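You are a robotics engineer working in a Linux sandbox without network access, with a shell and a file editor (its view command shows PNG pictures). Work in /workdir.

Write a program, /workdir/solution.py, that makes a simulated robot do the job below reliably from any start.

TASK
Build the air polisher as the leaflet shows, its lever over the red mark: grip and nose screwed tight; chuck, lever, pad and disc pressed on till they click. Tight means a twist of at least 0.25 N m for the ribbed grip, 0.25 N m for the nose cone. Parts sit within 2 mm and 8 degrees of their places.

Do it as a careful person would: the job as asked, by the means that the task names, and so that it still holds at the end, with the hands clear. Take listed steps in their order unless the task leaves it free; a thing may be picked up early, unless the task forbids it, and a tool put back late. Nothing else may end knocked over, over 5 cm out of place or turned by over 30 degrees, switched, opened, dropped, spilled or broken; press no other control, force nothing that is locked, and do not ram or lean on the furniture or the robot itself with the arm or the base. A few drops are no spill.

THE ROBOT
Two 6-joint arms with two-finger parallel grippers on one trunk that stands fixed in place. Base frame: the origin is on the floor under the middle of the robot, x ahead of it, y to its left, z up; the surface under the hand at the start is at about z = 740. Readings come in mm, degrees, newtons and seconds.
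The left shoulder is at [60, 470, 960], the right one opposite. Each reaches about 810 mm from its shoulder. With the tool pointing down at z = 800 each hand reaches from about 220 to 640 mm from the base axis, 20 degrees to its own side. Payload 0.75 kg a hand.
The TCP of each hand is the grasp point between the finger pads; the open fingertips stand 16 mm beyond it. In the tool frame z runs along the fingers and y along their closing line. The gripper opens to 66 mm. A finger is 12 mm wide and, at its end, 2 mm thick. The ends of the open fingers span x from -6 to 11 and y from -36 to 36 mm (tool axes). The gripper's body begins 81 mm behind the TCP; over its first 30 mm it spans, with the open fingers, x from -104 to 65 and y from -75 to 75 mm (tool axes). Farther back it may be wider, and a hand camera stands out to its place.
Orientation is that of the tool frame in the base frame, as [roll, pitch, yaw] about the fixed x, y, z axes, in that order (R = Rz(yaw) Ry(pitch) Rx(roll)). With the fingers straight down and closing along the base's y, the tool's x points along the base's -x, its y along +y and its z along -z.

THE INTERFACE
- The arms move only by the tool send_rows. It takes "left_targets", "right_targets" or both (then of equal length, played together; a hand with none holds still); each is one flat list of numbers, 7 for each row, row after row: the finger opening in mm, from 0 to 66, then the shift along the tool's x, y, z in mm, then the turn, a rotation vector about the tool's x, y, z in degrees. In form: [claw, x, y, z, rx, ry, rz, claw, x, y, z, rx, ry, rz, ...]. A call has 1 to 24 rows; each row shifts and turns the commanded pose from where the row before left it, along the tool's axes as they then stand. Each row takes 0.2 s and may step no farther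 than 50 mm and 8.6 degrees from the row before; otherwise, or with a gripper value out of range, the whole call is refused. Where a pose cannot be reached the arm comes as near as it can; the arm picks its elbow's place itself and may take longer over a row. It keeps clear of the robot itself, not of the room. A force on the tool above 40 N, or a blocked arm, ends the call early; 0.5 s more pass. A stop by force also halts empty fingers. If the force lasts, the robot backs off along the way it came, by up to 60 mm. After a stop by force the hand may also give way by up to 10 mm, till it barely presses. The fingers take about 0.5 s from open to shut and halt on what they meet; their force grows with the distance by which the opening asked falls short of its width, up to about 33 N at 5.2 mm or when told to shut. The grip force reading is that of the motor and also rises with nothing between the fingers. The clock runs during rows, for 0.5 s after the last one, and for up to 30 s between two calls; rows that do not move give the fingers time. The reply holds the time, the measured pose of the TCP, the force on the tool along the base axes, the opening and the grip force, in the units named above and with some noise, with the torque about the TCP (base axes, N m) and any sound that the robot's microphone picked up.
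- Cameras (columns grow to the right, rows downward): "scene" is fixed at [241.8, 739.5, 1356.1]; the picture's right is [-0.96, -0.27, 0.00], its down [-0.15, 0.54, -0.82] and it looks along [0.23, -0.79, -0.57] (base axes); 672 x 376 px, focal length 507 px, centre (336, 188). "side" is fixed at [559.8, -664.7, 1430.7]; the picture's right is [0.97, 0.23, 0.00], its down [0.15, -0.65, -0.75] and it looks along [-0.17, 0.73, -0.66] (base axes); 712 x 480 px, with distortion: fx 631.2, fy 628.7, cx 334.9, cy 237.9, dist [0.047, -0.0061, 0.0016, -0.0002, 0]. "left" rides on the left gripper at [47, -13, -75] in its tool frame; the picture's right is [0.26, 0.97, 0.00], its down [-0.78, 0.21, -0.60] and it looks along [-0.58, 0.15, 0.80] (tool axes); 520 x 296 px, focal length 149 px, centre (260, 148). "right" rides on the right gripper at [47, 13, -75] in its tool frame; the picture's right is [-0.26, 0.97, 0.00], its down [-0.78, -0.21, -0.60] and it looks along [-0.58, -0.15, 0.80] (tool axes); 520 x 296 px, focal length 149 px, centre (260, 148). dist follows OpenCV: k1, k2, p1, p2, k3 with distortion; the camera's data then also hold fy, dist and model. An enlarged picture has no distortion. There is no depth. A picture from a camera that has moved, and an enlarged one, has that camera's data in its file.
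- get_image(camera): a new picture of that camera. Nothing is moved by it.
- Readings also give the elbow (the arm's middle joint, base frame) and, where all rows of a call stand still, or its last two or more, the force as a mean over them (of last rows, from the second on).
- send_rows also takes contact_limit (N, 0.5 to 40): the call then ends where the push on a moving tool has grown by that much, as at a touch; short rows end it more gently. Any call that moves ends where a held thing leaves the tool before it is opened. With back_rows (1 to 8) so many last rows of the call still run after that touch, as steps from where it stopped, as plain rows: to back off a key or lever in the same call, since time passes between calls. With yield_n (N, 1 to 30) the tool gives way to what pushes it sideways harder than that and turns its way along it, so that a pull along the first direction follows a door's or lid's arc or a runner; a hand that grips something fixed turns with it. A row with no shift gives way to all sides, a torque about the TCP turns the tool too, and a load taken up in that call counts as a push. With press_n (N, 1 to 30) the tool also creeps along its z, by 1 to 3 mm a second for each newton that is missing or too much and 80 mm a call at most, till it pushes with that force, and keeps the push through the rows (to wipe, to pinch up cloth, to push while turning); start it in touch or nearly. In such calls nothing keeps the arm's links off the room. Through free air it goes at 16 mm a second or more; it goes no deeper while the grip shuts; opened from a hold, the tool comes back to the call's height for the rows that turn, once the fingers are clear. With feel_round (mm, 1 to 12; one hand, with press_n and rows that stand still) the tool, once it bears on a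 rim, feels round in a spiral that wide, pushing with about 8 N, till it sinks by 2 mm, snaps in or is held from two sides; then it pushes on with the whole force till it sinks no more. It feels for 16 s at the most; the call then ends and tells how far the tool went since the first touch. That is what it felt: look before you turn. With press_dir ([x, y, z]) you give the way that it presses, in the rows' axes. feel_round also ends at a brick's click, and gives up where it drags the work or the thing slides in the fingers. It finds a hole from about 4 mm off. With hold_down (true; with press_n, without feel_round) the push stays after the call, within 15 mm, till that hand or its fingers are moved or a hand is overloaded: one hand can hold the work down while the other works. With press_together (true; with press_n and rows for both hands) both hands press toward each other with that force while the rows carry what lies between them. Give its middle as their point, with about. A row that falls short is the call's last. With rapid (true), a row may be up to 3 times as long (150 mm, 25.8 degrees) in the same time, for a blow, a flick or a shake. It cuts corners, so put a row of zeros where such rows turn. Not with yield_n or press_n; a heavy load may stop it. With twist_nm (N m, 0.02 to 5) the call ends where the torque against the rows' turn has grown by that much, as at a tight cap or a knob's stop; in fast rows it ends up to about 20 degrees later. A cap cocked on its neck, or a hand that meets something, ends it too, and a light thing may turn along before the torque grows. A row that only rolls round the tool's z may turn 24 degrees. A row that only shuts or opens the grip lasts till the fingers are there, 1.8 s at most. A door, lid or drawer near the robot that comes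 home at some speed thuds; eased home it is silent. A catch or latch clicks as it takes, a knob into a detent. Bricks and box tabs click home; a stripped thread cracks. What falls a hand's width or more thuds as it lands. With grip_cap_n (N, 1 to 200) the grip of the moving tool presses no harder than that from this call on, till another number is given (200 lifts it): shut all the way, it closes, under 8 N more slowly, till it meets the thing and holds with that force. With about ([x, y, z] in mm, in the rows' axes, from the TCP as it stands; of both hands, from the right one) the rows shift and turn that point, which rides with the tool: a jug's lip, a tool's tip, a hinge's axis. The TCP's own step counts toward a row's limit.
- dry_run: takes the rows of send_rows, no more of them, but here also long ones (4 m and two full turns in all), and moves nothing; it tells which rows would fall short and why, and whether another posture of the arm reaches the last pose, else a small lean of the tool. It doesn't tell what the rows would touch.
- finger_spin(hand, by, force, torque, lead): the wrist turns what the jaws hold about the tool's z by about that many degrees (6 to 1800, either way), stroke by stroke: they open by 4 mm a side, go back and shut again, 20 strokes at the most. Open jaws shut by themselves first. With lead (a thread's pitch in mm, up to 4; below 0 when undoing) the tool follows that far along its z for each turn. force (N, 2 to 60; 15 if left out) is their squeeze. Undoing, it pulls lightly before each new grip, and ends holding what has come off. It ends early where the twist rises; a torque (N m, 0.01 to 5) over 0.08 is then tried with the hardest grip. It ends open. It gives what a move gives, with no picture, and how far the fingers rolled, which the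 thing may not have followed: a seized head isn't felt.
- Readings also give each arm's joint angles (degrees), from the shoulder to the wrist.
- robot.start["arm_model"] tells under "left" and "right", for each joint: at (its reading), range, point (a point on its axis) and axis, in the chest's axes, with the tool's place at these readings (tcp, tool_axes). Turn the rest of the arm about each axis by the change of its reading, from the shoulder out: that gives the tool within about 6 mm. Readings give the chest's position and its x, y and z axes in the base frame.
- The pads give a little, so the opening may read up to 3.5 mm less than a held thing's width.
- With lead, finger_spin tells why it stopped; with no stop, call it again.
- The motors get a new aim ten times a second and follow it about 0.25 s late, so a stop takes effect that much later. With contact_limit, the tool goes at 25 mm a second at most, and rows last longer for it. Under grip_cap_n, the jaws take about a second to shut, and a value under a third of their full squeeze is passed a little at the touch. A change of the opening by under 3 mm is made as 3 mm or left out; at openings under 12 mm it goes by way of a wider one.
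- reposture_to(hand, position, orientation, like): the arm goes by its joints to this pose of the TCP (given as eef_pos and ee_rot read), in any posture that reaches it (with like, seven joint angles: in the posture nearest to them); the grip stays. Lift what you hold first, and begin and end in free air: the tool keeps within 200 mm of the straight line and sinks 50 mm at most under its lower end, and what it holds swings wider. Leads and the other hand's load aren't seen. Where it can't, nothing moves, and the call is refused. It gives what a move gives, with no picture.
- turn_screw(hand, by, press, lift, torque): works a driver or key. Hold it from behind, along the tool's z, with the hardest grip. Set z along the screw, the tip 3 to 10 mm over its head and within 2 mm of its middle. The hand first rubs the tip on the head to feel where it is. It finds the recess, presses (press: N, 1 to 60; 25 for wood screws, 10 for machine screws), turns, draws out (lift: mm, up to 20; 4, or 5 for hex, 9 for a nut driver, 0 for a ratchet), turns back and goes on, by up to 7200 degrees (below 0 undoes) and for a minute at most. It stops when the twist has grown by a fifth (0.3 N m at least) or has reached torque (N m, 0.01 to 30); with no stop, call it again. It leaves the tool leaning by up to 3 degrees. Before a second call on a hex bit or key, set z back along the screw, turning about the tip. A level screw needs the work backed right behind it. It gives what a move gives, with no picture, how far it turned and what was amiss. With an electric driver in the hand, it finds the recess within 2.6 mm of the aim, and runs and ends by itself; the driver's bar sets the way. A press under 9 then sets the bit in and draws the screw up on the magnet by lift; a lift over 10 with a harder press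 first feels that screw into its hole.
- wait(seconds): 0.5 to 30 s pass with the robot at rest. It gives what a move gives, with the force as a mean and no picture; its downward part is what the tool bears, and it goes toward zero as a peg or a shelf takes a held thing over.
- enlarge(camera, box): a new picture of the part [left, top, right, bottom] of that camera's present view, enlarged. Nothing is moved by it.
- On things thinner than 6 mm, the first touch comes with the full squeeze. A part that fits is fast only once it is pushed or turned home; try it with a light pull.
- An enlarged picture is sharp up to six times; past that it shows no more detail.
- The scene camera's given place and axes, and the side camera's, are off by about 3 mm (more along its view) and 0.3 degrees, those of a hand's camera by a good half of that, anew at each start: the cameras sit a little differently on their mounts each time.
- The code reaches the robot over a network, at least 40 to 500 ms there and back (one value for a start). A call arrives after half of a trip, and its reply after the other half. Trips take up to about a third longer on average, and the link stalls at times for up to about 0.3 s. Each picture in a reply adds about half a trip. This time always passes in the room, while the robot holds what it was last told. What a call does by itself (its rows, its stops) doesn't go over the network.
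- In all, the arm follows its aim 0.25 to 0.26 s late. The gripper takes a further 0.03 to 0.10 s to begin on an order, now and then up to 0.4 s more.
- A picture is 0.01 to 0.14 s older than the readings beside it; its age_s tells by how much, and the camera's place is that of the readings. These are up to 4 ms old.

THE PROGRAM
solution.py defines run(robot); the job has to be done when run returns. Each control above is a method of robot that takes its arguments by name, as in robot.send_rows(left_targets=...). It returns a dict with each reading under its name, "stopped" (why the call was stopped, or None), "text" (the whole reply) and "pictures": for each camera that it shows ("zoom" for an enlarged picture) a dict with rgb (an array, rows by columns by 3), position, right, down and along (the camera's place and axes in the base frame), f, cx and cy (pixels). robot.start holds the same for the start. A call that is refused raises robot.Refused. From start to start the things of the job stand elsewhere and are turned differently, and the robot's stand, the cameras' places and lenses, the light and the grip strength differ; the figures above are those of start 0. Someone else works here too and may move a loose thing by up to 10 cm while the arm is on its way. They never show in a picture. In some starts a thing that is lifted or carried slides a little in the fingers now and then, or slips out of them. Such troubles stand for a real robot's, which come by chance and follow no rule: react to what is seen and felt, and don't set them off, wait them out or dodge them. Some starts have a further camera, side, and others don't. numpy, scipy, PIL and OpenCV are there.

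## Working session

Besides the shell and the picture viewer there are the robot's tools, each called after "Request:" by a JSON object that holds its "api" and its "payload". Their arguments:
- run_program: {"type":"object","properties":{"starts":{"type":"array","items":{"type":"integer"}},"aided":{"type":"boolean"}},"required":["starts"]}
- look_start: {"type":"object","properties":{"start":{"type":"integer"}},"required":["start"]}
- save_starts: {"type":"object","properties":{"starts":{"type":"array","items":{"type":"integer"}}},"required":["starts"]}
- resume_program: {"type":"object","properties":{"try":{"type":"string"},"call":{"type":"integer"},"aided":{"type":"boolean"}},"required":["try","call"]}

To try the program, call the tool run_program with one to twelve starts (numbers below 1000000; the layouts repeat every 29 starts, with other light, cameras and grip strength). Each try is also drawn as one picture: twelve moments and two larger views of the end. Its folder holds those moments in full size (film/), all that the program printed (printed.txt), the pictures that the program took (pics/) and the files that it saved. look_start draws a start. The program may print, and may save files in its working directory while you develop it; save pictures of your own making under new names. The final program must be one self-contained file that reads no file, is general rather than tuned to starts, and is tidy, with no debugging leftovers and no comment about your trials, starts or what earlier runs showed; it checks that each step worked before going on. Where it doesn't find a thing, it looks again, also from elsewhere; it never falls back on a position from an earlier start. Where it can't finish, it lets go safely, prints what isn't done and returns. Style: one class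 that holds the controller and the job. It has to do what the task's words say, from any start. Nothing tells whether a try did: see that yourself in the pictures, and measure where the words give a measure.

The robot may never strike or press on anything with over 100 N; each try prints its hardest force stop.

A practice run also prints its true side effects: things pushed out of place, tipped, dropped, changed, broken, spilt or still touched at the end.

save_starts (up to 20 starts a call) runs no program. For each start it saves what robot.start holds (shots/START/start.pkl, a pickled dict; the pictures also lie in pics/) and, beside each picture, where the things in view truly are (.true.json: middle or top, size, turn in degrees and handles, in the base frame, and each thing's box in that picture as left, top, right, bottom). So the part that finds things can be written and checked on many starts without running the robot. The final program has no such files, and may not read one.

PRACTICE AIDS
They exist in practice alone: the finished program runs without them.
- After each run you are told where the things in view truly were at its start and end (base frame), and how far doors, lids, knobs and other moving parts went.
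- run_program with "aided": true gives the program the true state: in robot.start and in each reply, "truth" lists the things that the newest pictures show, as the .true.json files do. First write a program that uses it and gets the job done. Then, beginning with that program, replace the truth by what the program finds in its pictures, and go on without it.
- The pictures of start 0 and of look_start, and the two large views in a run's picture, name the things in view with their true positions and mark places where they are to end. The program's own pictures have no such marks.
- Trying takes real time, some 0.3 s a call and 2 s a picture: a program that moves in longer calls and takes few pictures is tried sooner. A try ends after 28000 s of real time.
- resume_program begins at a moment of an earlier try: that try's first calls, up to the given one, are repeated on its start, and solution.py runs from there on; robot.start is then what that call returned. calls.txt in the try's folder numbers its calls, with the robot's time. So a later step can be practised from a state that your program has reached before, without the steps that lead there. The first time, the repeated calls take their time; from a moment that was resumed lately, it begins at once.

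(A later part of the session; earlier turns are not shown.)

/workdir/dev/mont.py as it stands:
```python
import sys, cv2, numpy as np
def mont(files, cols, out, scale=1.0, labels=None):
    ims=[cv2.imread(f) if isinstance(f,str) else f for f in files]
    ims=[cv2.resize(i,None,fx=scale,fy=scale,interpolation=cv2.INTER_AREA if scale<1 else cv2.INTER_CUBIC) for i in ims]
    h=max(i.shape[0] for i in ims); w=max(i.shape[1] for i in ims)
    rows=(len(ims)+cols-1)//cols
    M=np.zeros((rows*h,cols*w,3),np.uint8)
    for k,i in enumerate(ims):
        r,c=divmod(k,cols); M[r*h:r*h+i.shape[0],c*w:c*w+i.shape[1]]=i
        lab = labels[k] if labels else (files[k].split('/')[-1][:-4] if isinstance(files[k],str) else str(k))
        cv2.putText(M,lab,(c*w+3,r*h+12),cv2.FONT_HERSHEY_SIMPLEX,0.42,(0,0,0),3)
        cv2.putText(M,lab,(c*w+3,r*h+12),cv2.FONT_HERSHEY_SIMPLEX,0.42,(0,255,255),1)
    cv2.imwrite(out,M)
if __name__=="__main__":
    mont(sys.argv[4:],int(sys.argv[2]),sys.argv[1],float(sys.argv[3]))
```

View /workdir/dev/m1.png

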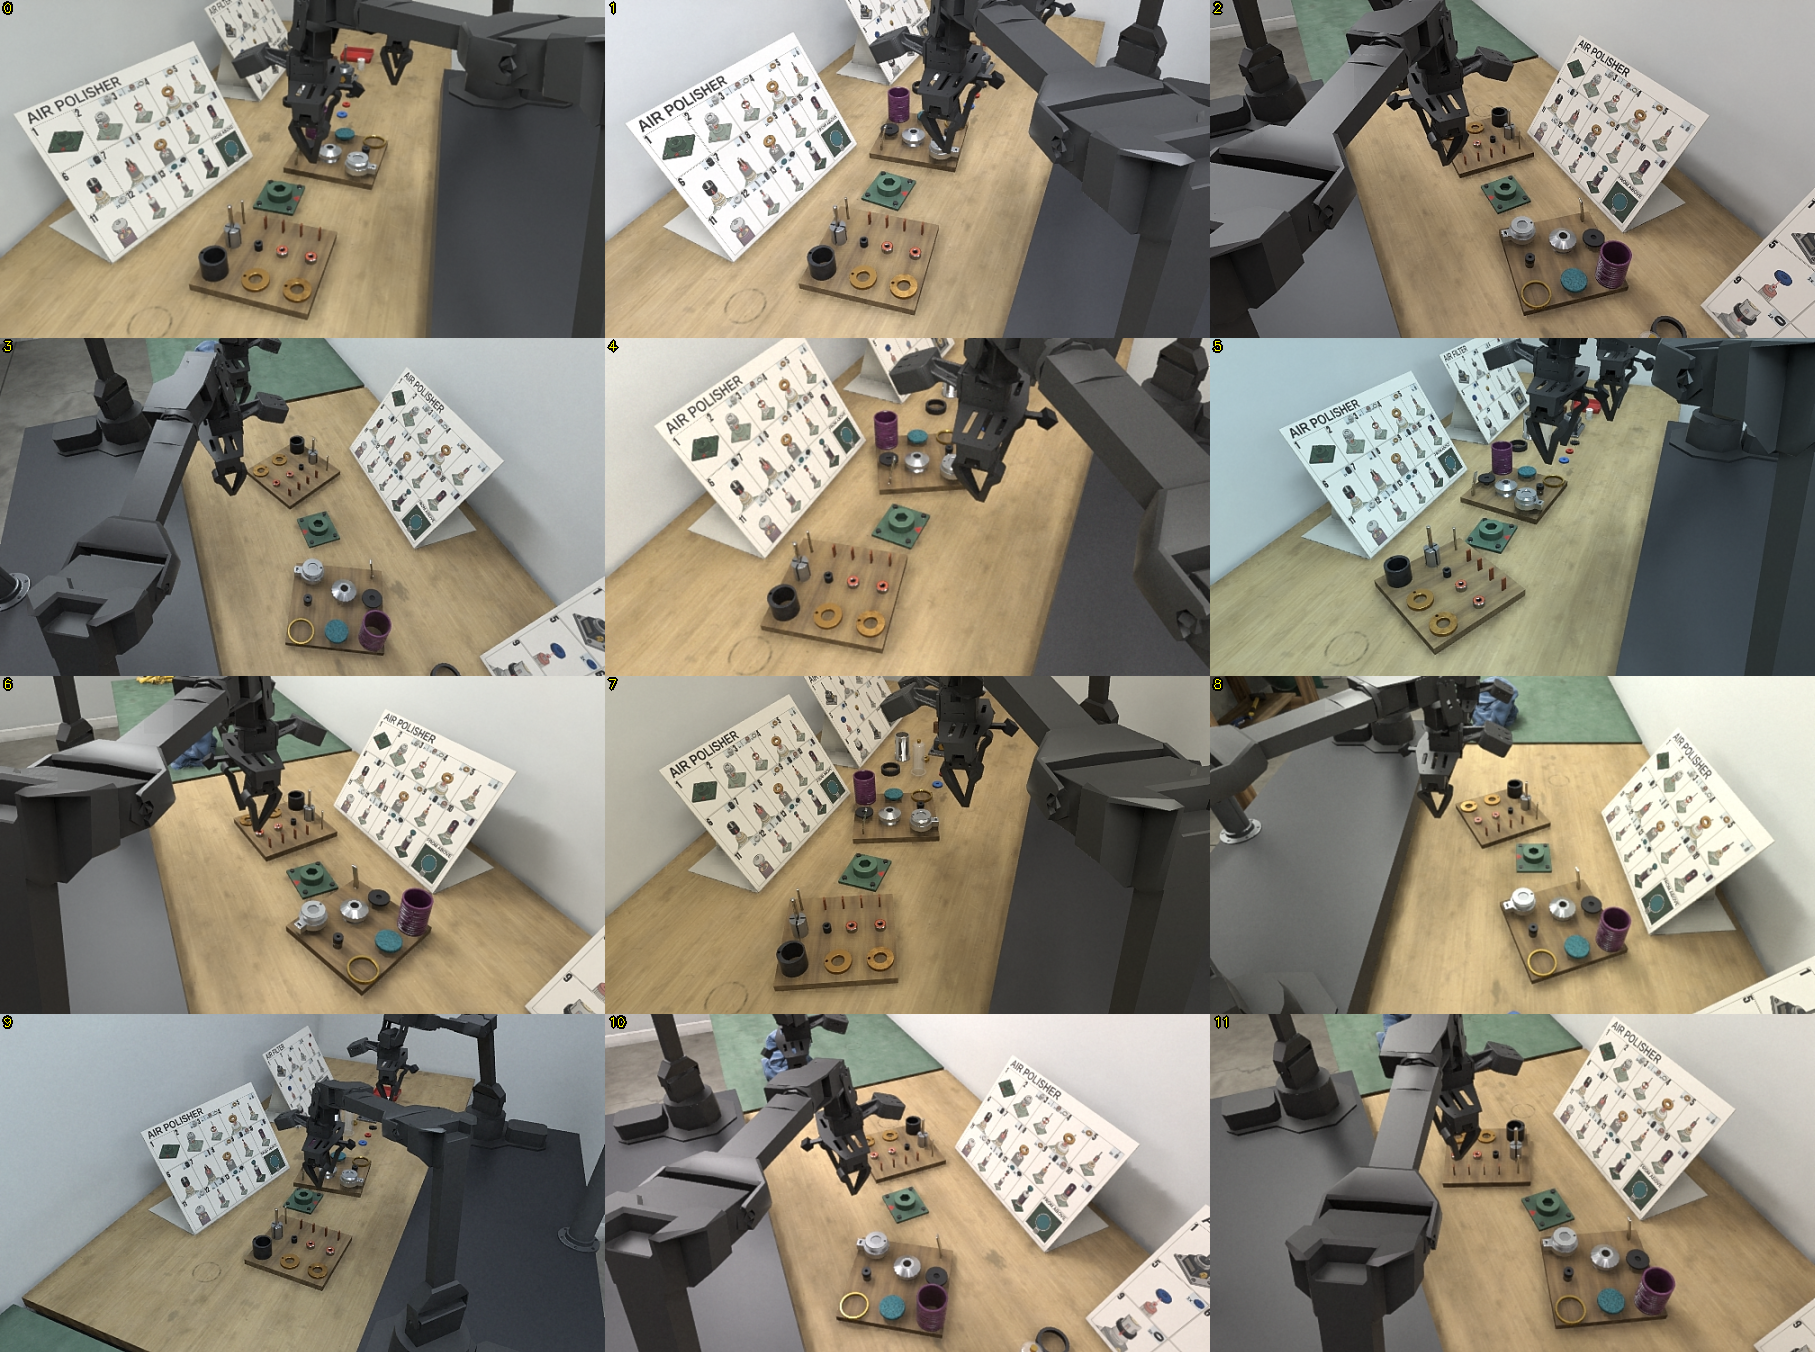

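```bash
cd /workdir; cat > dev/tr.py <<'EOF'
import json,pickle,numpy as np,glob
for s in range(20):
    T={}
    for f in glob.glob(f'shots/{s}/pics/*.true.json'):
        for t in json.load(open(f))['things']:
            T[(t['name'],tuple(t['centre']))]=t
    st=pickle.load(open(f'shots/{s}/start.pkl','rb'))
    print('start',s,len(T),sorted(set(k[0] for k in T)-{'tail head','exhaust ring','locating pin','ball bearing','end plate','motor cylinder','rotor','vane','shaft spacer','ribbed grip','nose cone'}), st['chest position'], st['left_eef_pos'], st['right_eef_pos'])
    for ref,names in (('rotor',['locating pin','ball bearing','end plate','motor cylinder','vane','shaft spacer']),('nose cone',['tail head','exhaust ring','ribbed grip'])):
        r=[t for t in T.values() if t['name']==ref]
        if not r: continue
        r=r[0]; a=np.radians(r['yaw']+90); R=np.array([[np.cos(a),np.sin(a)],[-np.sin(a),np.cos(a)]])
        print('  ',ref,r['centre'],r['yaw'],[(t['name'][:5],*np.round(R@(np.array(t['centre'])-r['centre'])[:2]).astype(int).tolist(),t['yaw']-r['yaw']) for n in names for t in sorted(T.values(),key=lambda t:t['centre'][0]) if t['name']==n])
    for c in ('scene','side'):
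        if c in st['pictures']:
            p=st['pictures'][c]; print('   ',c,p['position'],p['f'],p['rgb'].shape, p.get('dist'),p.get('model'))
    print('   ',[(c,st['pictures'][c]['f'],st['pictures'][c]['rgb'].shape,st['pictures'][c].get('dist')) for c in ('left','right')], st['arm_model']['left']['point'][1], st['arm_model']['right']['point'][1])
EOF
python3 dev/tr.py
cat > solution.py <<'EOF'
def run(robot):
    for y in (70,120,170,220):
      for x in (20,90,160):
        r = robot.enlarge(camera="scene", box=[x,y,x+112,y+63])
EOF
```

```text
start 0 16 [] [0.1, -0.2, 960.0] [375.9, 183.5, 1009.5] [283.0, -62.6, 1036.3]
   rotor [530.0, 171.0, 796.0] -92.0 [('locat', 5, -58, 0.0), ('ball ', -149, -1, 0.0), ('ball ', -96, 0, 0.0), ('end p', -148, 73, 0.0), ('end p', -74, 73, 0.0), ('motor', 2, 74, 0.0), ('vane', -149, -59, 0.0), ('vane', -113, -59, 0.0), ('vane', -77, -59, 0.0), ('vane', -41, -58, 0.0), ('shaft', -50, -1, 0.0)]
   nose cone [422.0, -163.0, 771.0] -94.0 [('tail ', -84, 39, 0.0), ('exhau', -87, -100, 0.0), ('ribbe', 65, -96, 0.0)]
    scene [ 241.8  739.5 1356.1] 506.6 (376, 672, 3) None None
    side [ 559.8 -664.7 1430.7] 631.2 (480, 712, 3) [ 0.047  -0.0061  0.0016 -0.0002  0.    ] radial
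    [('left', 148.8, (296, 520, 3), None), ('right', 148.8, (296, 520, 3), None)] [60.0, 470.0, 0.0] [60.0, -470.0, 0.0]
start 1 16 [] [0.1, -0.1, 960.1] [321.3, 148.9, 1047.4] [266.1, -115.0, 1072.9]
   rotor [516.0, 179.0, 796.0] -81.0 [('locat', 3, -57, 0.0), ('ball ', -151, 1, 0.0), ('ball ', -96, 1, 0.0), ('end p', -148, 75, 0.0), ('end p', -74, 75, 0.0), ('motor', 2, 75, 0.0), ('vane', -151, -57, 0.0), ('vane', -114, -57, 0.0), ('vane', -79, -57, 0.0), ('vane', -42, -57, 0.0), ('shaft', -50, 1, 0.0)]
   nose cone [511.0, -175.0, 771.0] -81.0 [('tail ', -83, 39, 0.0), ('exhau', -88, -101, 0.0), ('ribbe', 64, -96, 0.0)]
    scene [ 167.3  654.3 1408.3] 496.3 (376, 672, 3) None None
    side [ 824.   839.4 1653.4] 668.9 (480, 712, 3) [ 0.047  -0.0061  0.0016 -0.0002  0.    ] radial
    [('left', 148.8, (296, 520, 3), None), ('right', 148.8, (296, 520, 3), None)] [60.0, 470.0, 0.0] [60.0, -470.0, 0.0]
start 2 16 [] [0.1, -0.0, 959.9] [324.3, 142.9, 1036.1] [324.2, -143.0, 1055.3]
   rotor [598.0, 184.0, 796.0] -93.0 [('locat', 5, -58, 0.0), ('ball ', -150, -1, 0.0), ('ball ', -96, -1, 0.0), ('end p', -148, 73, 0.0), ('end p', -74, 73, 0.0), ('motor', 1, 74, 0.0), ('vane', -149, -59, 0.0), ('vane', -113, -59, 0.0), ('vane', -77, -58, 0.0), ('vane', -41, -58, 0.0), ('shaft', -50, -1, 0.0)]
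   nose cone [530.0, -200.0, 771.0] -102.0 [('tail ', -83, 41, 0.0), ('exhau', -88, -100, 0.0), ('ribbe', 64, -96, 0.0)]
    scene [ 200.1 -623.  1442. ] 445.4 (376, 672, 3) None None
    side [ 761.8  806.5 1686.8] 668.9 (480, 712, 3) [ 0.047  -0.0061  0.0016 -0.0002  0.    ] radial
    [('left', 148.8, (296, 520, 3), None), ('right', 148.8, (296, 520, 3), None)] [60.0, 470.0, 0.0] [60.0, -470.0, 0.0]
start 3 16 [] [0.0, 0.0, 960.0] [359.1, 213.7, 1050.4] [280.5, -74.7, 1082.8]
   rotor [573.0, 245.0, 796.0] -66.0 [('locat', 3, -58, 0.0), ('ball ', -151, 0, 0.0), ('ball ', -96, 0, 0.0), ('end p', -148, 75, 0.0), ('end p', -74, 75, 0.0), ('motor', 2, 74, 0.0), ('vane', -151, -57, 0.0), ('vane', -115, -57, 0.0), ('vane', -79, -58, 0.0), ('vane', -43, -57, 0.0), ('shaft', -50, 0, 0.0)]
   nose cone [477.0, -206.0, 771.0] -116.0 [('tail ', -84, 39, 0.0), ('exhau', -88, -101, 0.0), ('ribbe', 64, -97, 0.0)]
    scene [ 246.  -552.7 1535.3] 408.5 (376, 672, 3) None None
    side [ 632.8  577.3 1493.5] 524.5 (480, 712, 3) [ 0.047  -0.0061  0.0016 -0.0002  0.    ] radial
    [('left', 148.8, (296, 520, 3), None), ('right', 148.8, (296, 520, 3), None)] [60.0, 470.0, 0.0] [60.0, -470.0, 0.0]
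start 4 16 [] [0.0, -0.0, 960.1] [307.7, 176.5, 1076.8] [326.0, -138.9, 1030.7]
   rotor [600.0, 200.0, 796.0] -77.0 [('locat', 4, -58, 0.0), ('ball ', -150, 1, 0.0), ('ball ', -96, 1, 0.0), ('end p', -148, 75, 0.0), ('end p', -74, 75, 0.0), ('motor', 3, 74, 0.0), ('vane', -151, -58, 0.0), ('vane', -114, -58, 0.0), ('vane', -78, -58, 0.0), ('vane', -42, -58, 0.0), ('shaft', -50, 0, 0.0)]
   nose cone [538.0, -177.0, 771.0] -60.0 [('tail ', -83, 40, 0.0), ('exhau', -88, -100, 0.0), ('ribbe', 65, -96, 0.0)]
    scene [ 210.4  594.  1432.7] 509.6 (376, 672, 3) None None
    side [  56.6 -876.5 1645.2] 668.9 (480, 712, 3) [ 0.047  -0.0061  0.0016 -0.0002  0.    ] radial
    [('left', 148.8, (296, 520, 3), None), ('right', 148.8, (296, 520, 3), None)] [60.0, 470.0, 0.0] [60.0, -470.0, 0.0]
start 5 16 [] [0.0, -0.1, 960.1] [328.7, 132.4, 1048.6] [280.0, -75.1, 1049.4]
   rotor [560.0, 141.0, 796.0] -117.0 [('locat', 4, -59, 0.0), ('ball ', -149, 0, 0.0), ('ball ', -96, 1, 0.0), ('end p', -147, 74, 0.0), ('end p', -73, 74, 0.0), ('motor', 3, 73, 0.0), ('vane', -149, -57, 0.0), ('vane', -113, -58, 0.0), ('vane', -77, -57, 0.0), ('vane', -41, -58, 0.0), ('shaft', -50, 1, 0.0)]
   nose cone [525.0, -164.0, 771.0] -96.0 [('tail ', -83, 41, 0.0), ('exhau', -88, -99, 0.0), ('ribbe', 64, -96, 0.0)]
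    scene [ 183.4  676.4 1316.8] 464.3 (376, 672, 3) None None
    side [ 156.  -656.2 1316.8] 634.5 (480, 712, 3) [ 0.047  -0.0061  0.0016 -0.0002  0.    ] radial
    [('left', 148.8, (296, 520, 3), None), ('right', 148.8, (296, 520, 3), None)] [60.0, 470.0, 0.0] [60.0, -470.0, 0.0]
start 6 16 [] [0.0, 0.1, 959.9] [389.4, 239.5, 1008.0] [336.3, -111.9, 1038.2]
   rotor [584.0, 218.0, 796.0] -82.0 [('locat', 4, -58, 0.0), ('ball ', -149, 0, 0.0), ('ball ', -96, 0, 0.0), ('end p', -147, 74, 0.0), ('end p', -73, 74, 0.0), ('motor', 2, 73, 0.0), ('vane', -150, -58, 0.0), ('vane', -114, -58, 0.0), ('vane', -78, -58, 0.0), ('vane', -43, -59, 0.0), ('shaft', -49, 0, 0.0)]
   nose cone [523.0, -146.0, 771.0] -70.0 [('tail ', -83, 40, 0.0), ('exhau', -88, -100, 0.0), ('ribbe', 63, -96, 0.0)]
    scene [ 197.8 -636.8 1367.7] 451.3 (376, 672, 3) None None
    side [ 770.   347.6 1595.4] 503.5 (480, 712, 3) [ 0.047  -0.0061  0.0016 -0.0002  0.    ] radial
    [('left', 148.8, (296, 520, 3), None), ('right', 148.8, (296, 520, 3), None)] [60.0, 470.0, 0.0] [60.0, -470.0, 0.0]
start 7 16 [] [-0.0, 0.1, 960.1] [271.3, 102.8, 1071.1] [335.6, -113.3, 1017.3]
   rotor [540.0, 206.0, 796.0] -67.0 [('locat', 4, -58, 0.0), ('ball ', -149, 1, 0.0), ('ball ', -96, 1, 0.0), ('end p', -147, 76, 0.0), ('end p', -74, 75, 0.0), ('motor', 2, 74, 0.0), ('vane', -150, -57, 0.0), ('vane', -114, -57, 0.0), ('vane', -78, -57, 0.0), ('vane', -42, -57, 0.0), ('shaft', -50, 0, 0.0)]
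   nose cone [505.0, -187.0, 771.0] -69.0 [('tail ', -83, 40, 0.0), ('exhau', -88, -100, 0.0), ('ribbe', 65, -97, 0.0)]
    scene [ 189.6  633.7 1391.6] 473.4 (376, 672, 3) None None
    side [-1.800e+00  1.226e+03  1.810e+03] 668.9 (480, 712, 3) [ 0.047  -0.0061  0.0016 -0.0002  0.    ] radial
    [('left', 148.8, (296, 520, 3), None), ('right', 148.8, (296, 520, 3), None)] [60.0, 470.0, 0.0] [60.0, -470.0, 0.0]
start 8 16 [] [-0.2, -0.0, 959.8] [323.2, 143.3, 999.5] [317.7, -157.4, 1048.0]
   rotor [482.0, 193.0, 796.0] -64.0 [('locat', 4, -59, 0.0), ('ball ', -150, 0, 0.0), ('ball ', -96, 0, 0.0), ('end p', -149, 74, 0.0), ('end p', -74, 74, 0.0), ('motor', 2, 74, 0.0), ('vane', -150, -58, 0.0), ('vane', -114, -58, 0.0), ('vane', -79, -58, 0.0), ('vane', -42, -59, 0.0), ('shaft', -50, 0, 0.0)]
   nose cone [548.0, -184.0, 771.0] -71.0 [('tail ', -83, 40, 0.0), ('exhau', -89, -99, 0.0), ('ribbe', 63, -96, 0.0)]
    scene [ 433.  -698.6 1443.6] 423.0 (376, 672, 3) None None
    side [-451.  -974.  1898.6] 668.9 (480, 712, 3) [ 0.047  -0.0061  0.0016 -0.0002  0.    ] radial
    [('left', 148.8, (296, 520, 3), None), ('right', 148.8, (296, 520, 3), None)] [60.0, 470.0, 0.0] [60.0, -470.0, 0.0]
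start 9 16 [] [-0.0, -0.1, 960.1] [363.2, 207.6, 991.1] [283.2, -63.4, 1082.0]
   rotor [489.0, 189.0, 796.0] -92.0 [('locat', 4, -58, 0.0), ('ball ', -150, 0, 0.0), ('ball ', -96, 0, 0.0), ('end p', -149, 74, 0.0), ('end p', -75, 74, 0.0), ('motor', 1, 74, 0.0), ('vane', -150, -58, 0.0), ('vane', -114, -58, 0.0), ('vane', -78, -58, 0.0), ('vane', -42, -58, 0.0), ('shaft', -50, 0, 0.0)]
   nose cone [475.0, -146.0, 771.0] -83.0 [('tail ', -84, 40, 0.0), ('exhau', -88, -100, 0.0), ('ribbe', 64, -95, 0.0)]
    scene [  64.2 1020.7 1553. ] 516.5 (376, 672, 3) None None
    side [ 622.4 -700.2 1374.8] 633.3 (480, 712, 3) [ 0.047  -0.0061  0.0016 -0.0002  0.    ] radial
    [('left', 148.8, (296, 520, 3), None), ('right', 148.8, (296, 520, 3), None)] [60.0, 470.0, 0.0] [60.0, -470.0, 0.0]
start 10 16 [] [-0.1, -0.0, 960.0] [321.4, 149.0, 1055.7] [332.0, -122.5, 1003.1]
   rotor [636.0, 188.0, 796.0] -91.0 [('locat', 3, -58, 0.0), ('ball ', -150, 1, 0.0), ('ball ', -96, 1, 0.0), ('end p', -147, 75, 0.0), ('end p', -73, 75, 0.0), ('motor', 3, 74, 0.0), ('vane', -151, -57, 0.0), ('vane', -115, -57, 0.0), ('vane', -79, -57, 0.0), ('vane', -43, -58, 0.0), ('shaft', -50, 1, 0.0)]
   nose cone [414.0, -194.0, 771.0] -125.0 [('tail ', -84, 40, 0.0), ('exhau', -87, -100, 0.0), ('ribbe', 64, -95, 0.0)]
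    scene [ 213.5 -636.6 1477.3] 438.7 (376, 672, 3) None None
    side [ 627.5  578.3 1477.3] 558.1 (480, 712, 3) [ 0.047  -0.0061  0.0016 -0.0002  0.    ] radial
    [('left', 148.8, (296, 520, 3), None), ('right', 148.8, (296, 520, 3), None)] [60.0, 470.0, 0.0] [60.0, -470.0, 0.0]
start 11 16 [] [0.0, -0.0, 960.1] [351.4, 227.2, 1080.4] [285.0, -54.6, 1065.9]
   rotor [493.0, 177.0, 796.0] -111.0 [('locat', 3, -59, 0.0), ('ball ', -150, 0, 0.0), ('ball ', -97, 0, 0.0), ('end p', -148, 75, 0.0), ('end p', -74, 75, 0.0), ('motor', 3, 74, 0.0), ('vane', -150, -58, 0.0), ('vane', -115, -58, 0.0), ('vane', -78, -58, 0.0), ('vane', -43, -58, 0.0), ('shaft', -50, 0, 0.0)]
   nose cone [532.0, -179.0, 771.0] -107.0 [('tail ', -82, 41, 0.0), ('exhau', -88, -99, 0.0), ('ribbe', 64, -97, 0.0)]
    scene [ 162.  -569.3 1514.3] 489.0 (376, 672, 3) None None
    side [ 749.7  353.8 1621.3] 529.5 (480, 712, 3) [ 0.047  -0.0061  0.0016 -0.0002  0.    ] radial
    [('left', 148.8, (296, 520, 3), None), ('right', 148.8, (296, 520, 3), None)] [60.0, 470.0, 0.0] [60.0, -470.0, 0.0]
start 12 16 [] [0.1, 0.1, 960.1] [382.0, 266.3, 1058.7] [334.6, -115.6, 1016.6]
   rotor [477.0, 191.0, 796.0] -94.0 [('locat', 4, -58, 0.0), ('ball ', -149, 2, 0.0), ('ball ', -96, 1, 0.0), ('end p', -148, 76, 0.0), ('end p', -73, 75, 0.0), ('motor', 3, 74, 0.0), ('vane', -150, -57, 0.0), ('vane', -114, -57, 0.0), ('vane', -78, -57, 0.0), ('vane', -42, -57, 0.0), ('shaft', -50, 1, 0.0)]
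   nose cone [444.0, -173.0, 771.0] -97.0 [('tail ', -84, 40, 0.0), ('exhau', -88, -99, 0.0), ('ribbe', 64, -96, 0.0)]
    scene [ 829.2  401.9 1552.5] 472.3 (376, 672, 3) None None
    side [  49.8  961.4 1617.9] 668.9 (480, 712, 3) [ 0.047  -0.0061  0.0016 -0.0002  0.    ] radial
    [('left', 148.8, (296, 520, 3), None), ('right', 148.8, (296, 520, 3), None)] [60.0, 470.0, 0.0] [60.0, -470.0, 0.0]
start 13 16 [] [0.1, 0.1, 960.0] [380.6, 172.9, 992.7] [343.4, -87.4, 1006.3]
   rotor [514.0, 165.0, 796.0] -89.0 [('locat', 4, -58, 0.0), ('ball ', -150, 0, 0.0), ('ball ', -96, 0, 0.0), ('end p', -148, 74, 0.0), ('end p', -74, 73, 0.0), ('motor', 2, 74, 0.0), ('vane', -150, -58, 0.0), ('vane', -114, -58, 0.0), ('vane', -78, -59, 0.0), ('vane', -42, -58, 0.0), ('shaft', -50, 0, 0.0)]
   nose cone [437.0, -174.0, 771.0] -103.0 [('tail ', -83, 39, 0.0), ('exhau', -88, -100, 0.0), ('ribbe', 64, -96, 0.0)]
    scene [ 798.2  341.7 1523.4] 420.0 (376, 672, 3) None None
    side [ 116.5  744.1 1776.4] 668.9 (480, 712, 3) [ 0.047  -0.0061  0.0016 -0.0002  0.    ] radial
    [('left', 148.8, (296, 520, 3), None), ('right', 148.8, (296, 520, 3), None)] [60.0, 470.0, 0.0] [60.0, -470.0, 0.0]
start 14 16 [] [0.1, -0.1, 960.1] [366.1, 201.4, 997.0] [281.8, -68.6, 1046.7]
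   rotor [507.0, 172.0, 796.0] -86.0 [('locat', 4, -58, 0.0), ('ball ', -150, 0, 0.0), ('ball ', -96, 0, 0.0), ('end p', -148, 75, 0.0), ('end p', -74, 74, 0.0), ('motor', 2, 74, 0.0), ('vane', -150, -58, 0.0), ('vane', -114, -58, 0.0), ('vane', -78, -58, 0.0), ('vane', -42, -58, 0.0), ('shaft', -50, -1, 0.0)]
   nose cone [449.0, -146.0, 771.0] -110.0 [('tail ', -83, 40, 0.0), ('exhau', -88, -99, 0.0), ('ribbe', 64, -96, 0.0)]
    scene [ 657.6  500.2 1593.8] 415.6 (376, 672, 3) None None
    side [ 127.8 -570.9 1545. ] 654.9 (480, 712, 3) [ 0.047  -0.0061  0.0016 -0.0002  0.    ] radial
    [('left', 148.8, (296, 520, 3), None), ('right', 148.8, (296, 520, 3), None)] [60.0, 470.0, 0.0] [60.0, -470.0, 0.0]
start 15 16 [] [-0.1, 0.1, 960.2] [357.7, 216.0, 1006.5] [264.2, -120.1, 1069.2]
   rotor [621.0, 177.0, 796.0] -86.0 [('locat', 3, -57, 0.0), ('ball ', -150, 1, 0.0), ('ball ', -96, 1, 0.0), ('end p', -148, 76, 0.0), ('end p', -74, 75, 0.0), ('motor', 2, 74, 0.0), ('vane', -150, -57, 0.0), ('vane', -114, -57, 0.0), ('vane', -78, -57, 0.0), ('vane', -43, -57, 0.0), ('shaft', -50, 0, 0.0)]
   nose cone [427.0, -180.0, 771.0] -92.0 [('tail ', -82, 40, 0.0), ('exhau', -89, -99, 0.0), ('ribbe', 63, -96, 0.0)]
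    scene [ 149.9 -670.6 1383.7] 440.1 (376, 672, 3) None None
    side [ 642.1  632.1 1395.7] 555.2 (480, 712, 3) [ 0.047  -0.0061  0.0016 -0.0002  0.    ] radial
    [('left', 148.8, (296, 520, 3), None), ('right', 148.8, (296, 520, 3), None)] [60.0, 470.0, 0.0] [60.0, -470.0, 0.0]
start 16 16 [] [-0.0, -0.0, 960.0] [372.8, 189.9, 993.6] [328.4, -133.4, 1049.9]
   rotor [581.0, 193.0, 796.0] -110.0 [('locat', 4, -58, 0.0), ('ball ', -149, 1, 0.0), ('ball ', -96, 0, 0.0), ('end p', -148, 75, 0.0), ('end p', -73, 75, 0.0), ('motor', 3, 73, 0.0), ('vane', -149, -58, 0.0), ('vane', -114, -58, 0.0), ('vane', -78, -58, 0.0), ('vane', -42, -58, 0.0), ('shaft', -49, 0, 0.0)]
   nose cone [455.0, -163.0, 771.0] -84.0 [('tail ', -83, 41, 0.0), ('exhau', -89, -99, 0.0), ('ribbe', 63, -96, 0.0)]
    scene [ 126.1  663.7 1344.1] 516.5 (376, 672, 3) None None
    side [ 148.6 -630.9 1344.1] 650.3 (480, 712, 3) [ 0.047  -0.0061  0.0016 -0.0002  0.    ] radial
    [('left', 148.8, (296, 520, 3), None), ('right', 148.8, (296, 520, 3), None)] [60.0, 470.0, 0.0] [60.0, -470.0, 0.0]
start 17 16 [] [-0.0, -0.1, 960.0] [356.4, 219.1, 1039.0] [280.5, -72.2, 1048.3]
   rotor [484.0, 219.0, 796.0] -62.0 [('locat', 3, -57, 0.0), ('ball ', -150, 1, 0.0), ('ball ', -96, 0, 0.0), ('end p', -148, 74, 0.0), ('end p', -74, 74, 0.0), ('motor', 2, 75, 0.0), ('vane', -150, -57, 0.0), ('vane', -114, -57, 0.0), ('vane', -78, -57, 0.0), ('vane', -42, -57, 0.0), ('shaft', -50, 0, 0.0)]
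   nose cone [487.0, -184.0, 771.0] -123.0 [('tail ', -83, 41, 0.0), ('exhau', -88, -99, 0.0), ('ribbe', 63, -96, 0.0)]
    scene [  72.6 1003.1 1524.6] 516.5 (376, 672, 3) None None
    side [  30.1 -677.  1353.2] 668.9 (480, 712, 3) [ 0.047  -0.0061  0.0016 -0.0002  0.    ] radial
    [('left', 148.8, (296, 520, 3), None), ('right', 148.8, (296, 520, 3), None)] [60.0, 470.0, 0.0] [60.0, -470.0, 0.0]
start 18 16 [] [0.0, -0.2, 960.0] [376.8, 181.8, 1015.5] [381.8, -169.9, 991.0]
   rotor [608.0, 200.0, 796.0] -75.0 [('locat', 5, -58, 0.0), ('ball ', -149, 0, 0.0), ('ball ', -95, 0, 0.0), ('end p', -148, 74, 0.0), ('end p', -74, 74, 0.0), ('motor', 2, 74, 0.0), ('vane', -149, -58, 0.0), ('vane', -113, -59, 0.0), ('vane', -77, -58, 0.0), ('vane', -41, -58, 0.0), ('shaft', -50, 0, 0.0)]
   nose cone [500.0, -189.0, 771.0] -96.0 [('tail ', -84, 40, 0.0), ('exhau', -89, -100, 0.0), ('ribbe', 63, -96, 0.0)]
    scene [  90.2  643.3 1833.2] 516.5 (376, 672, 3) None None
    side [ 775.7  396.9 1563.1] 491.5 (480, 712, 3) [ 0.047  -0.0061  0.0016 -0.0002  0.    ] radial
    [('left', 148.8, (296, 520, 3), None), ('right', 148.8, (296, 520, 3), None)] [60.0, 470.0, 0.0] [60.0, -470.0, 0.0]
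start 19 16 [] [0.1, -0.0, 960.0] [316.2, 159.7, 1065.9] [336.5, -109.9, 1041.6]
   rotor [512.0, 225.0, 796.0] -69.0 [('locat', 3, -58, 0.0), ('ball ', -150, 0, 0.0), ('ball ', -97, 0, 0.0), ('end p', -148, 74, 0.0), ('end p', -74, 73, 0.0), ('motor', 3, 74, 0.0), ('vane', -151, -58, 0.0), ('vane', -114, -58, 0.0), ('vane', -78, -58, 0.0), ('vane', -43, -59, 0.0), ('shaft', -50, 0, 0.0)]
   nose cone [461.0, -186.0, 771.0] -122.0 [('tail ', -84, 40, 0.0), ('exhau', -87, -100, 0.0), ('ribbe', 65, -96, 0.0)]
    scene [ 208.9  664.3 1456.8] 495.3 (376, 672, 3) None None
    side [ 806.7 -525.2 1505. ] 544.8 (480, 712, 3) [ 0.047  -0.0061  0.0016 -0.0002  0.    ] radial
    [('left', 148.8, (296, 520, 3), None), ('right', 148.8, (296, 520, 3), None)] [60.0, 470.0, 0.0] [60.0, -470.0, 0.0]
```

Request:
{"api": "run_program", "payload": {"starts": [0]}}

```text
start 0: the program ran to its end; ended at 1 s after 12 calls; force stops 0; side effects: none; picture: runs/003_start0/film.png
truly, at the start (base frame, mm): tail head middle [341.0, -118.0, 771.0], turned -94.0 degrees; exhaust ring middle [328.0, -257.0, 760.0], turned -94.0 degrees; locating pin middle [533.0, 113.0, 779.0], turned -92.0 degrees; ball bearing middle [381.0, 175.0, 762.0], turned -92.0 degrees; end plate middle [385.0, 249.0, 760.0], turned -92.0 degrees; ball bearing middle [434.0, 174.0, 762.0], turned -92.0 degrees; end plate middle [459.0, 247.0, 760.0], turned -92.0 degrees; motor cylinder middle [535.0, 245.0, 776.0], turned -92.0 degrees; rotor middle [530.0, 171.0, 796.0], turned -92.0 degrees; vane middle [379.0, 117.0, 765.0], turned -92.0 degrees; vane middle [415.0, 116.0, 765.0], turned -92.0 degrees; vane middle [451.0, 115.0, 765.0], turned -92.0 degrees; vane middle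 [487.0, 114.0, 765.0], turned -92.0 degrees; shaft spacer middle [480.0, 172.0, 764.0], turned -92.0 degrees; ribbed grip middle [480.0, -263.0, 794.0], turned -94.0 degrees; nose cone middle [422.0, -163.0, 771.0], turned -94.0 degrees
truly, at the end (base frame, mm): tail head middle [341.0, -118.0, 771.0], turned -94.0 degrees; exhaust ring middle [328.0, -257.0, 760.0], turned -94.0 degrees; locating pin middle [533.0, 113.0, 779.0], turned -92.0 degrees; ball bearing middle [381.0, 175.0, 762.0], turned -92.0 degrees; end plate middle [385.0, 249.0, 760.0], turned -92.0 degrees; ball bearing middle [434.0, 174.0, 762.0], turned -92.0 degrees; end plate middle [459.0, 247.0, 760.0], turned -92.0 degrees; motor cylinder middle [535.0, 245.0, 776.0], turned -92.0 degrees; rotor middle [530.0, 171.0, 796.0], turned -92.0 degrees; vane middle [379.0, 117.0, 765.0], turned -92.0 degrees; vane middle [415.0, 116.0, 765.0], turned -92.0 degrees; vane middle [451.0, 115.0, 765.0], turned -92.0 degrees; vane middle [487.0, 114.0, 765.0], turned -92.0 degrees; shaft spacer middle [480.0, 172.0, 764.0], turned -92.0 degrees; ribbed grip middle [480.0, -263.0, 794.0], turned -94.0 degrees; nose cone middle [422.0, -163.0, 771.0], turned -94.0 degrees
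```

```bash
cd /workdir; cat > dev/leaf.py <<'EOF'
import cv2, json, numpy as np, glob
# mosaic in 6x scene px
f0=506.6*6
M=np.zeros((376*6,672*6,3),np.uint8)
for d in ('runs/001_start0','runs/003_start0'):
  for f in sorted(glob.glob(d+'/pics/*_zoom.json')):
    j=json.load(open(f)); im=cv2.imread(f[:-4]+'png')
    if abs(j['position'][0]-241.8)>1: continue
    s=f0/j['f']
    A=np.array([[s,0,336*6-j['cx']*s],[0,s,188*6-j['cy']*s]])
    w=cv2.warpAffine(im,A,(M.shape[1],M.shape[0]),flags=cv2.INTER_CUBIC)
    m=cv2.warpAffine(np.ones(im.shape[:2],np.uint8),A,(M.shape[1],M.shape[0]),flags=cv2.INTER_NEAREST)>0
    m=cv2.erode(m.astype(np.uint8),np.ones((5,5)))>0
    M[m]=w[m]
src=np.float32([[15.5,126],[214,46],[280,175],[125,292]])*6
dst=np.float32([[0,0],[2000,0],[2000,1400],[0,1400]])
R=cv2.warpPerspective(M,cv2.getPerspectiveTransform(src,dst),(2000,1400),flags=cv2.INTER_CUBIC)
cv2.imwrite('dev/leaf.png',R)
EOF
python3 dev/leaf.py
```

```text
(no output)
```

View /workdir/dev/leaf.png

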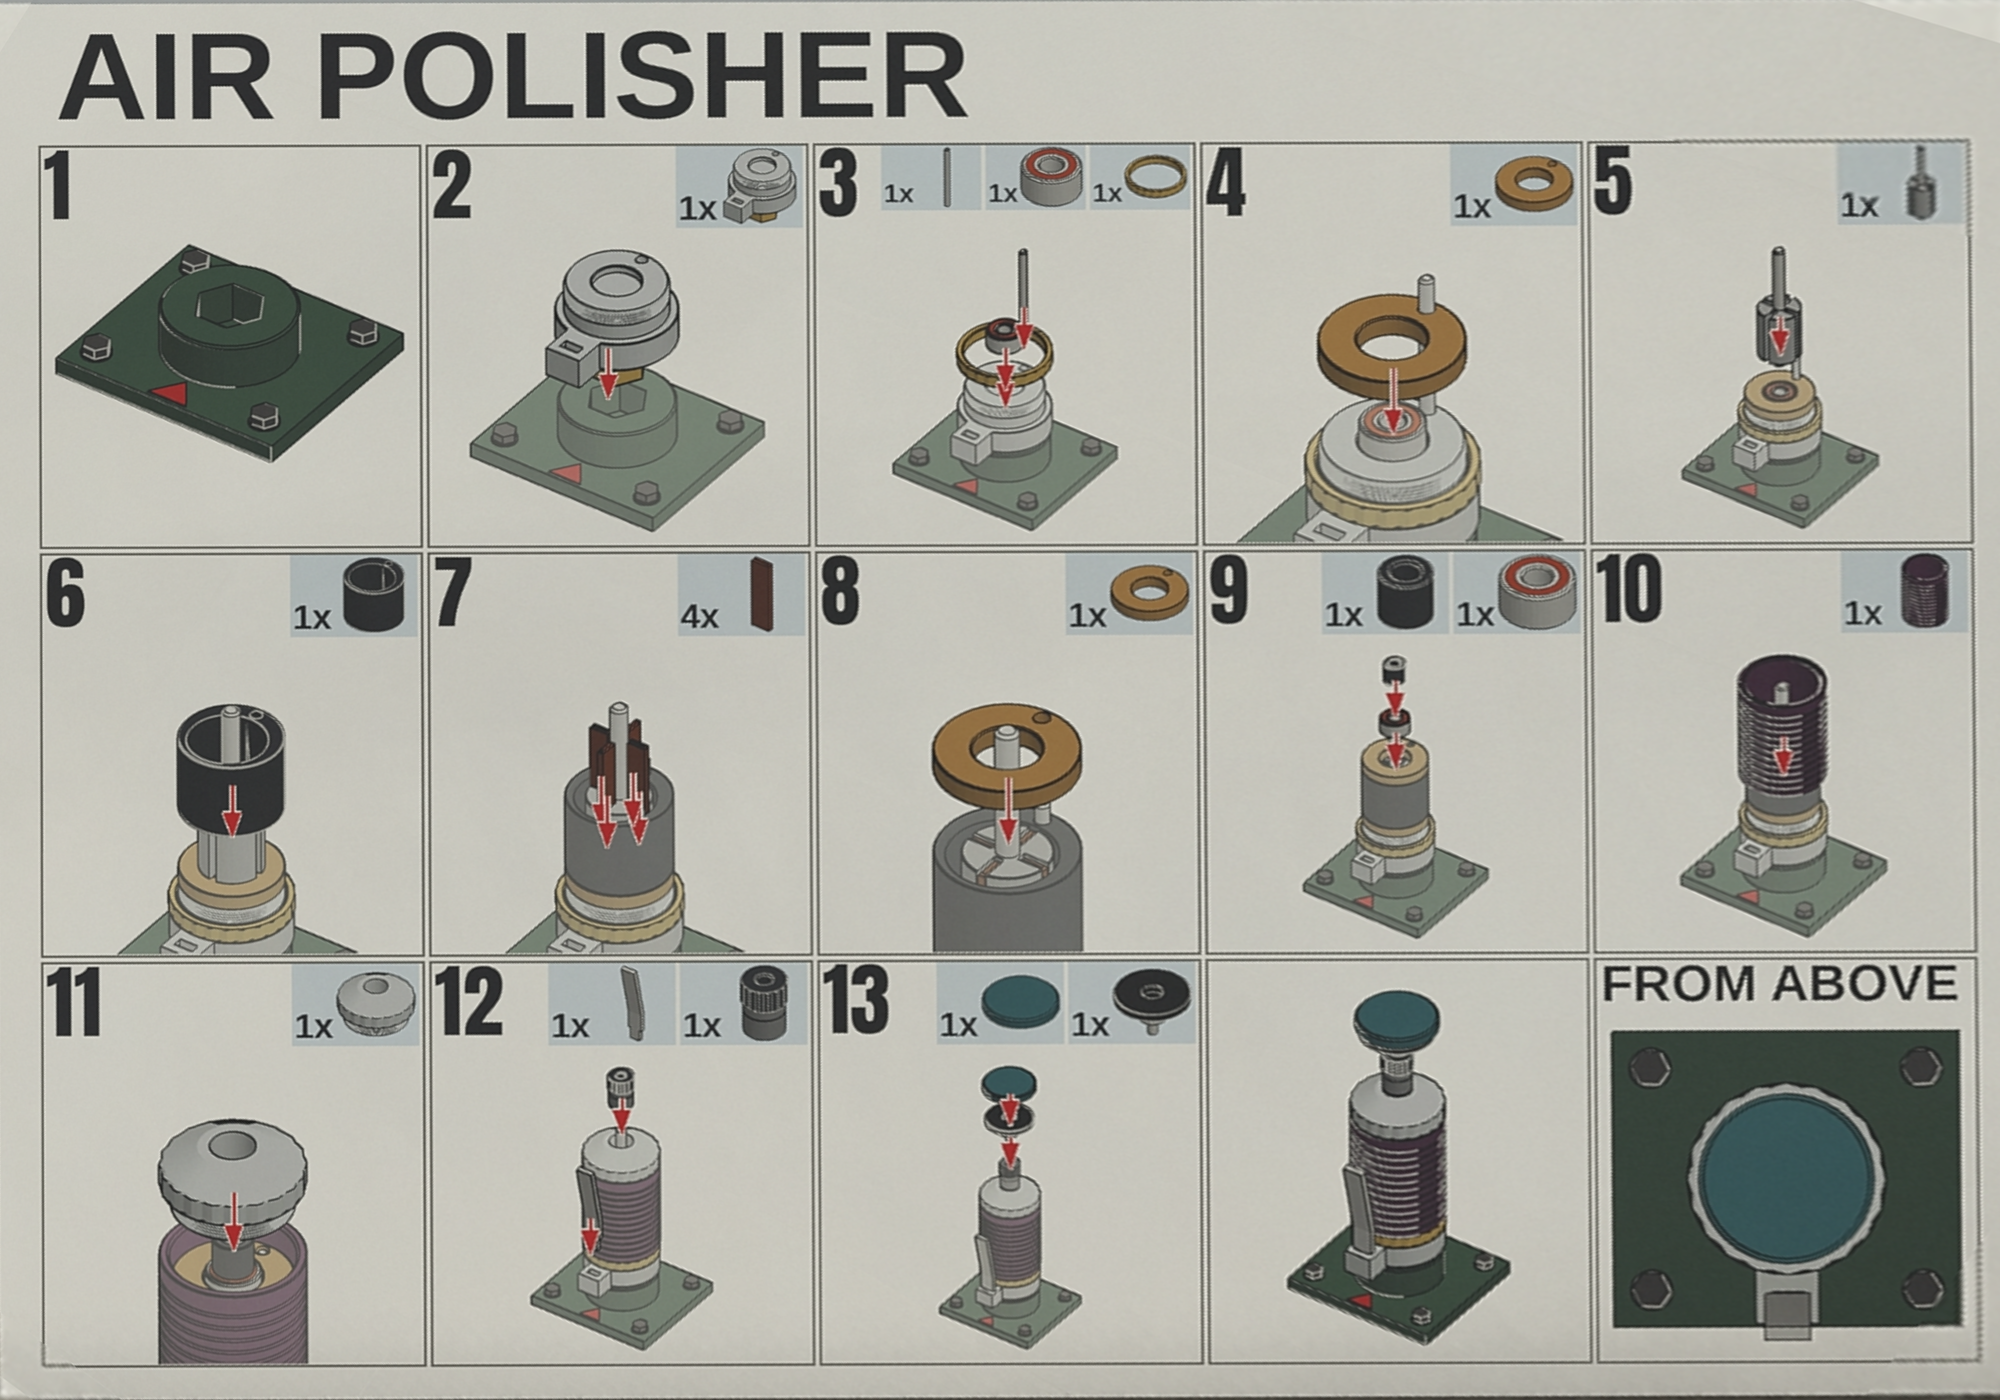

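```bash
cd /workdir; cat > dev/fx.py <<'EOF'
import pickle,numpy as np,cv2
ims=[]
for s in range(20):
    st=pickle.load(open(f'shots/{s}/start.pkl','rb'))
    p=st['pictures']['scene']
    xs=np.arange(250,750,1.0); ys=np.arange(-350,350,1.0)
    X,Y=np.meshgrid(xs,ys,indexing='ij')
    P=np.stack([X,Y,np.full_like(X,748)],-1)-p['position']
    z=P@p['along']; u=P@p['right']/z*p['f']+p['cx']-.5; v=P@p['down']/z*p['f']+p['cy']-.5
    im=cv2.remap(np.ascontiguousarray(p['rgb']),u.astype('f4'),v.astype('f4'),cv2.INTER_LINEAR)
    f=im.astype(float); g=(f[...,1]-f[...,0])/(f.sum(-1)+1)
    m=((g>0.05)&(f[...,1]>f[...,2]+3)&(abs(Y)<130)).astype('u1')
    m=cv2.morphologyEx(m,cv2.MORPH_CLOSE,np.ones((5,5)))
    cs=cv2.findContours(m,cv2.RETR_EXTERNAL,cv2.CHAIN_APPROX_NONE)[0]
    c=max(cs,key=cv2.contourArea); (cy,cx),(w,h),a=cv2.minAreaRect(c)
    x,y=cx+250,cy-350
    print(s,round(x),round(y),round(w),round(h),round((a+45)%90-45),'dL',round(np.hypot(x-60,y-470)),'dR',round(np.hypot(x-60,y+470)))
    ims.append(im[::-1,::-1,::-1].copy())
import sys; sys.path.insert(0,'dev')
from mont import mont
mont(ims[:12],4,'dev/m1.png',0.6)
EOF
python3 dev/fx.py
cat > solution.py <<'EOF'
import numpy as np, time
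def run(robot):
    def show(r):
        print(r['time'], r['left_eef_pos'], r['left_ee_rot'], r['left_wrist_force'], r['left_moment'], r['left_grip_width'], r['left_joint angles'], r['stopped'], list(r['pictures']), round(time.time()-t0,1))
    t0=time.time()
    print([m for m in dir(robot) if not m.startswith('_')])
    r=robot.send_rows(left_targets=[66,0,0,0,0,0,0]); print(r['text']); show(r)
    r=robot.send_rows(left_targets=[66,0,0,20,0,0,0]*4); show(r)
    r=robot.send_rows(left_targets=[66,0,0,0,0,0,0]); show(r)
    for i in range(6):
        r=robot.send_rows(left_targets=[66,0,1,0,0,0,0]); show(r)
    for i in range(6):
        r=robot.send_rows(left_targets=[66,0,-1,0,0,0,0]); show(r)
    for i in range(6):
        r=robot.send_rows(left_targets=[66,1,0,0,0,0,0]); show(r)
    for i in range(6):
        r=robot.send_rows(left_targets=[66,0,0,-1,0,0,0]); show(r)
    r=robot.dry_run(left_targets=[66,-120,-180,100,0,0,0]); print(r)
    r=robot.dry_run(left_targets=[66,-120,-180,0,0,0,0]); print(r)
    r=robot.send_rows(left_targets=[66,0,0,0,0,0,0]*24); show(r)
    r=robot.wait(seconds=2); show(r); print(r['text'])
    r=robot.get_image(camera='left'); print(r.keys(), r['text'], time.time()-t0)
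    r=robot.enlarge(camera='left',box=[200,100,320,200]); print(r.keys(), r['text'], time.time()-t0)
EOF
```

```text
0 502 2 86 103 0 dL 644 dR 646
1 492 0 86 101 0 dL 639 dR 638
2 492 2 85 101 0 dL 636 dR 640
3 490 0 85 99 0 dL 637 dR 638
4 494 4 85 99 0 dL 638 dR 643
5 492 6 89 108 0 dL 634 dR 642
6 496 0 85 99 0 dL 641 dR 640
7 496 5 85 100 0 dL 638 dR 645
8 498 2 83 98 0 dL 641 dR 644
9 500 4 88 107 0 dL 641 dR 646
10 493 3 82 98 0 dL 637 dR 641
11 494 -1 83 98 0 dL 640 dR 639
12 488 2 88 100 0 dL 634 dR 637
13 497 3 88 100 0 dL 640 dR 644
14 492 3 84 98 0 dL 636 dR 641
15 490 -8 98 83 0 dL 643 dR 631
16 488 12 87 106 0 dL 627 dR 645
17 504 -10 83 101 0 dL 654 dR 640
18 462 16 31 48 -44 dL 606 dR 631
19 492 4 83 99 0 dL 635 dR 641
```

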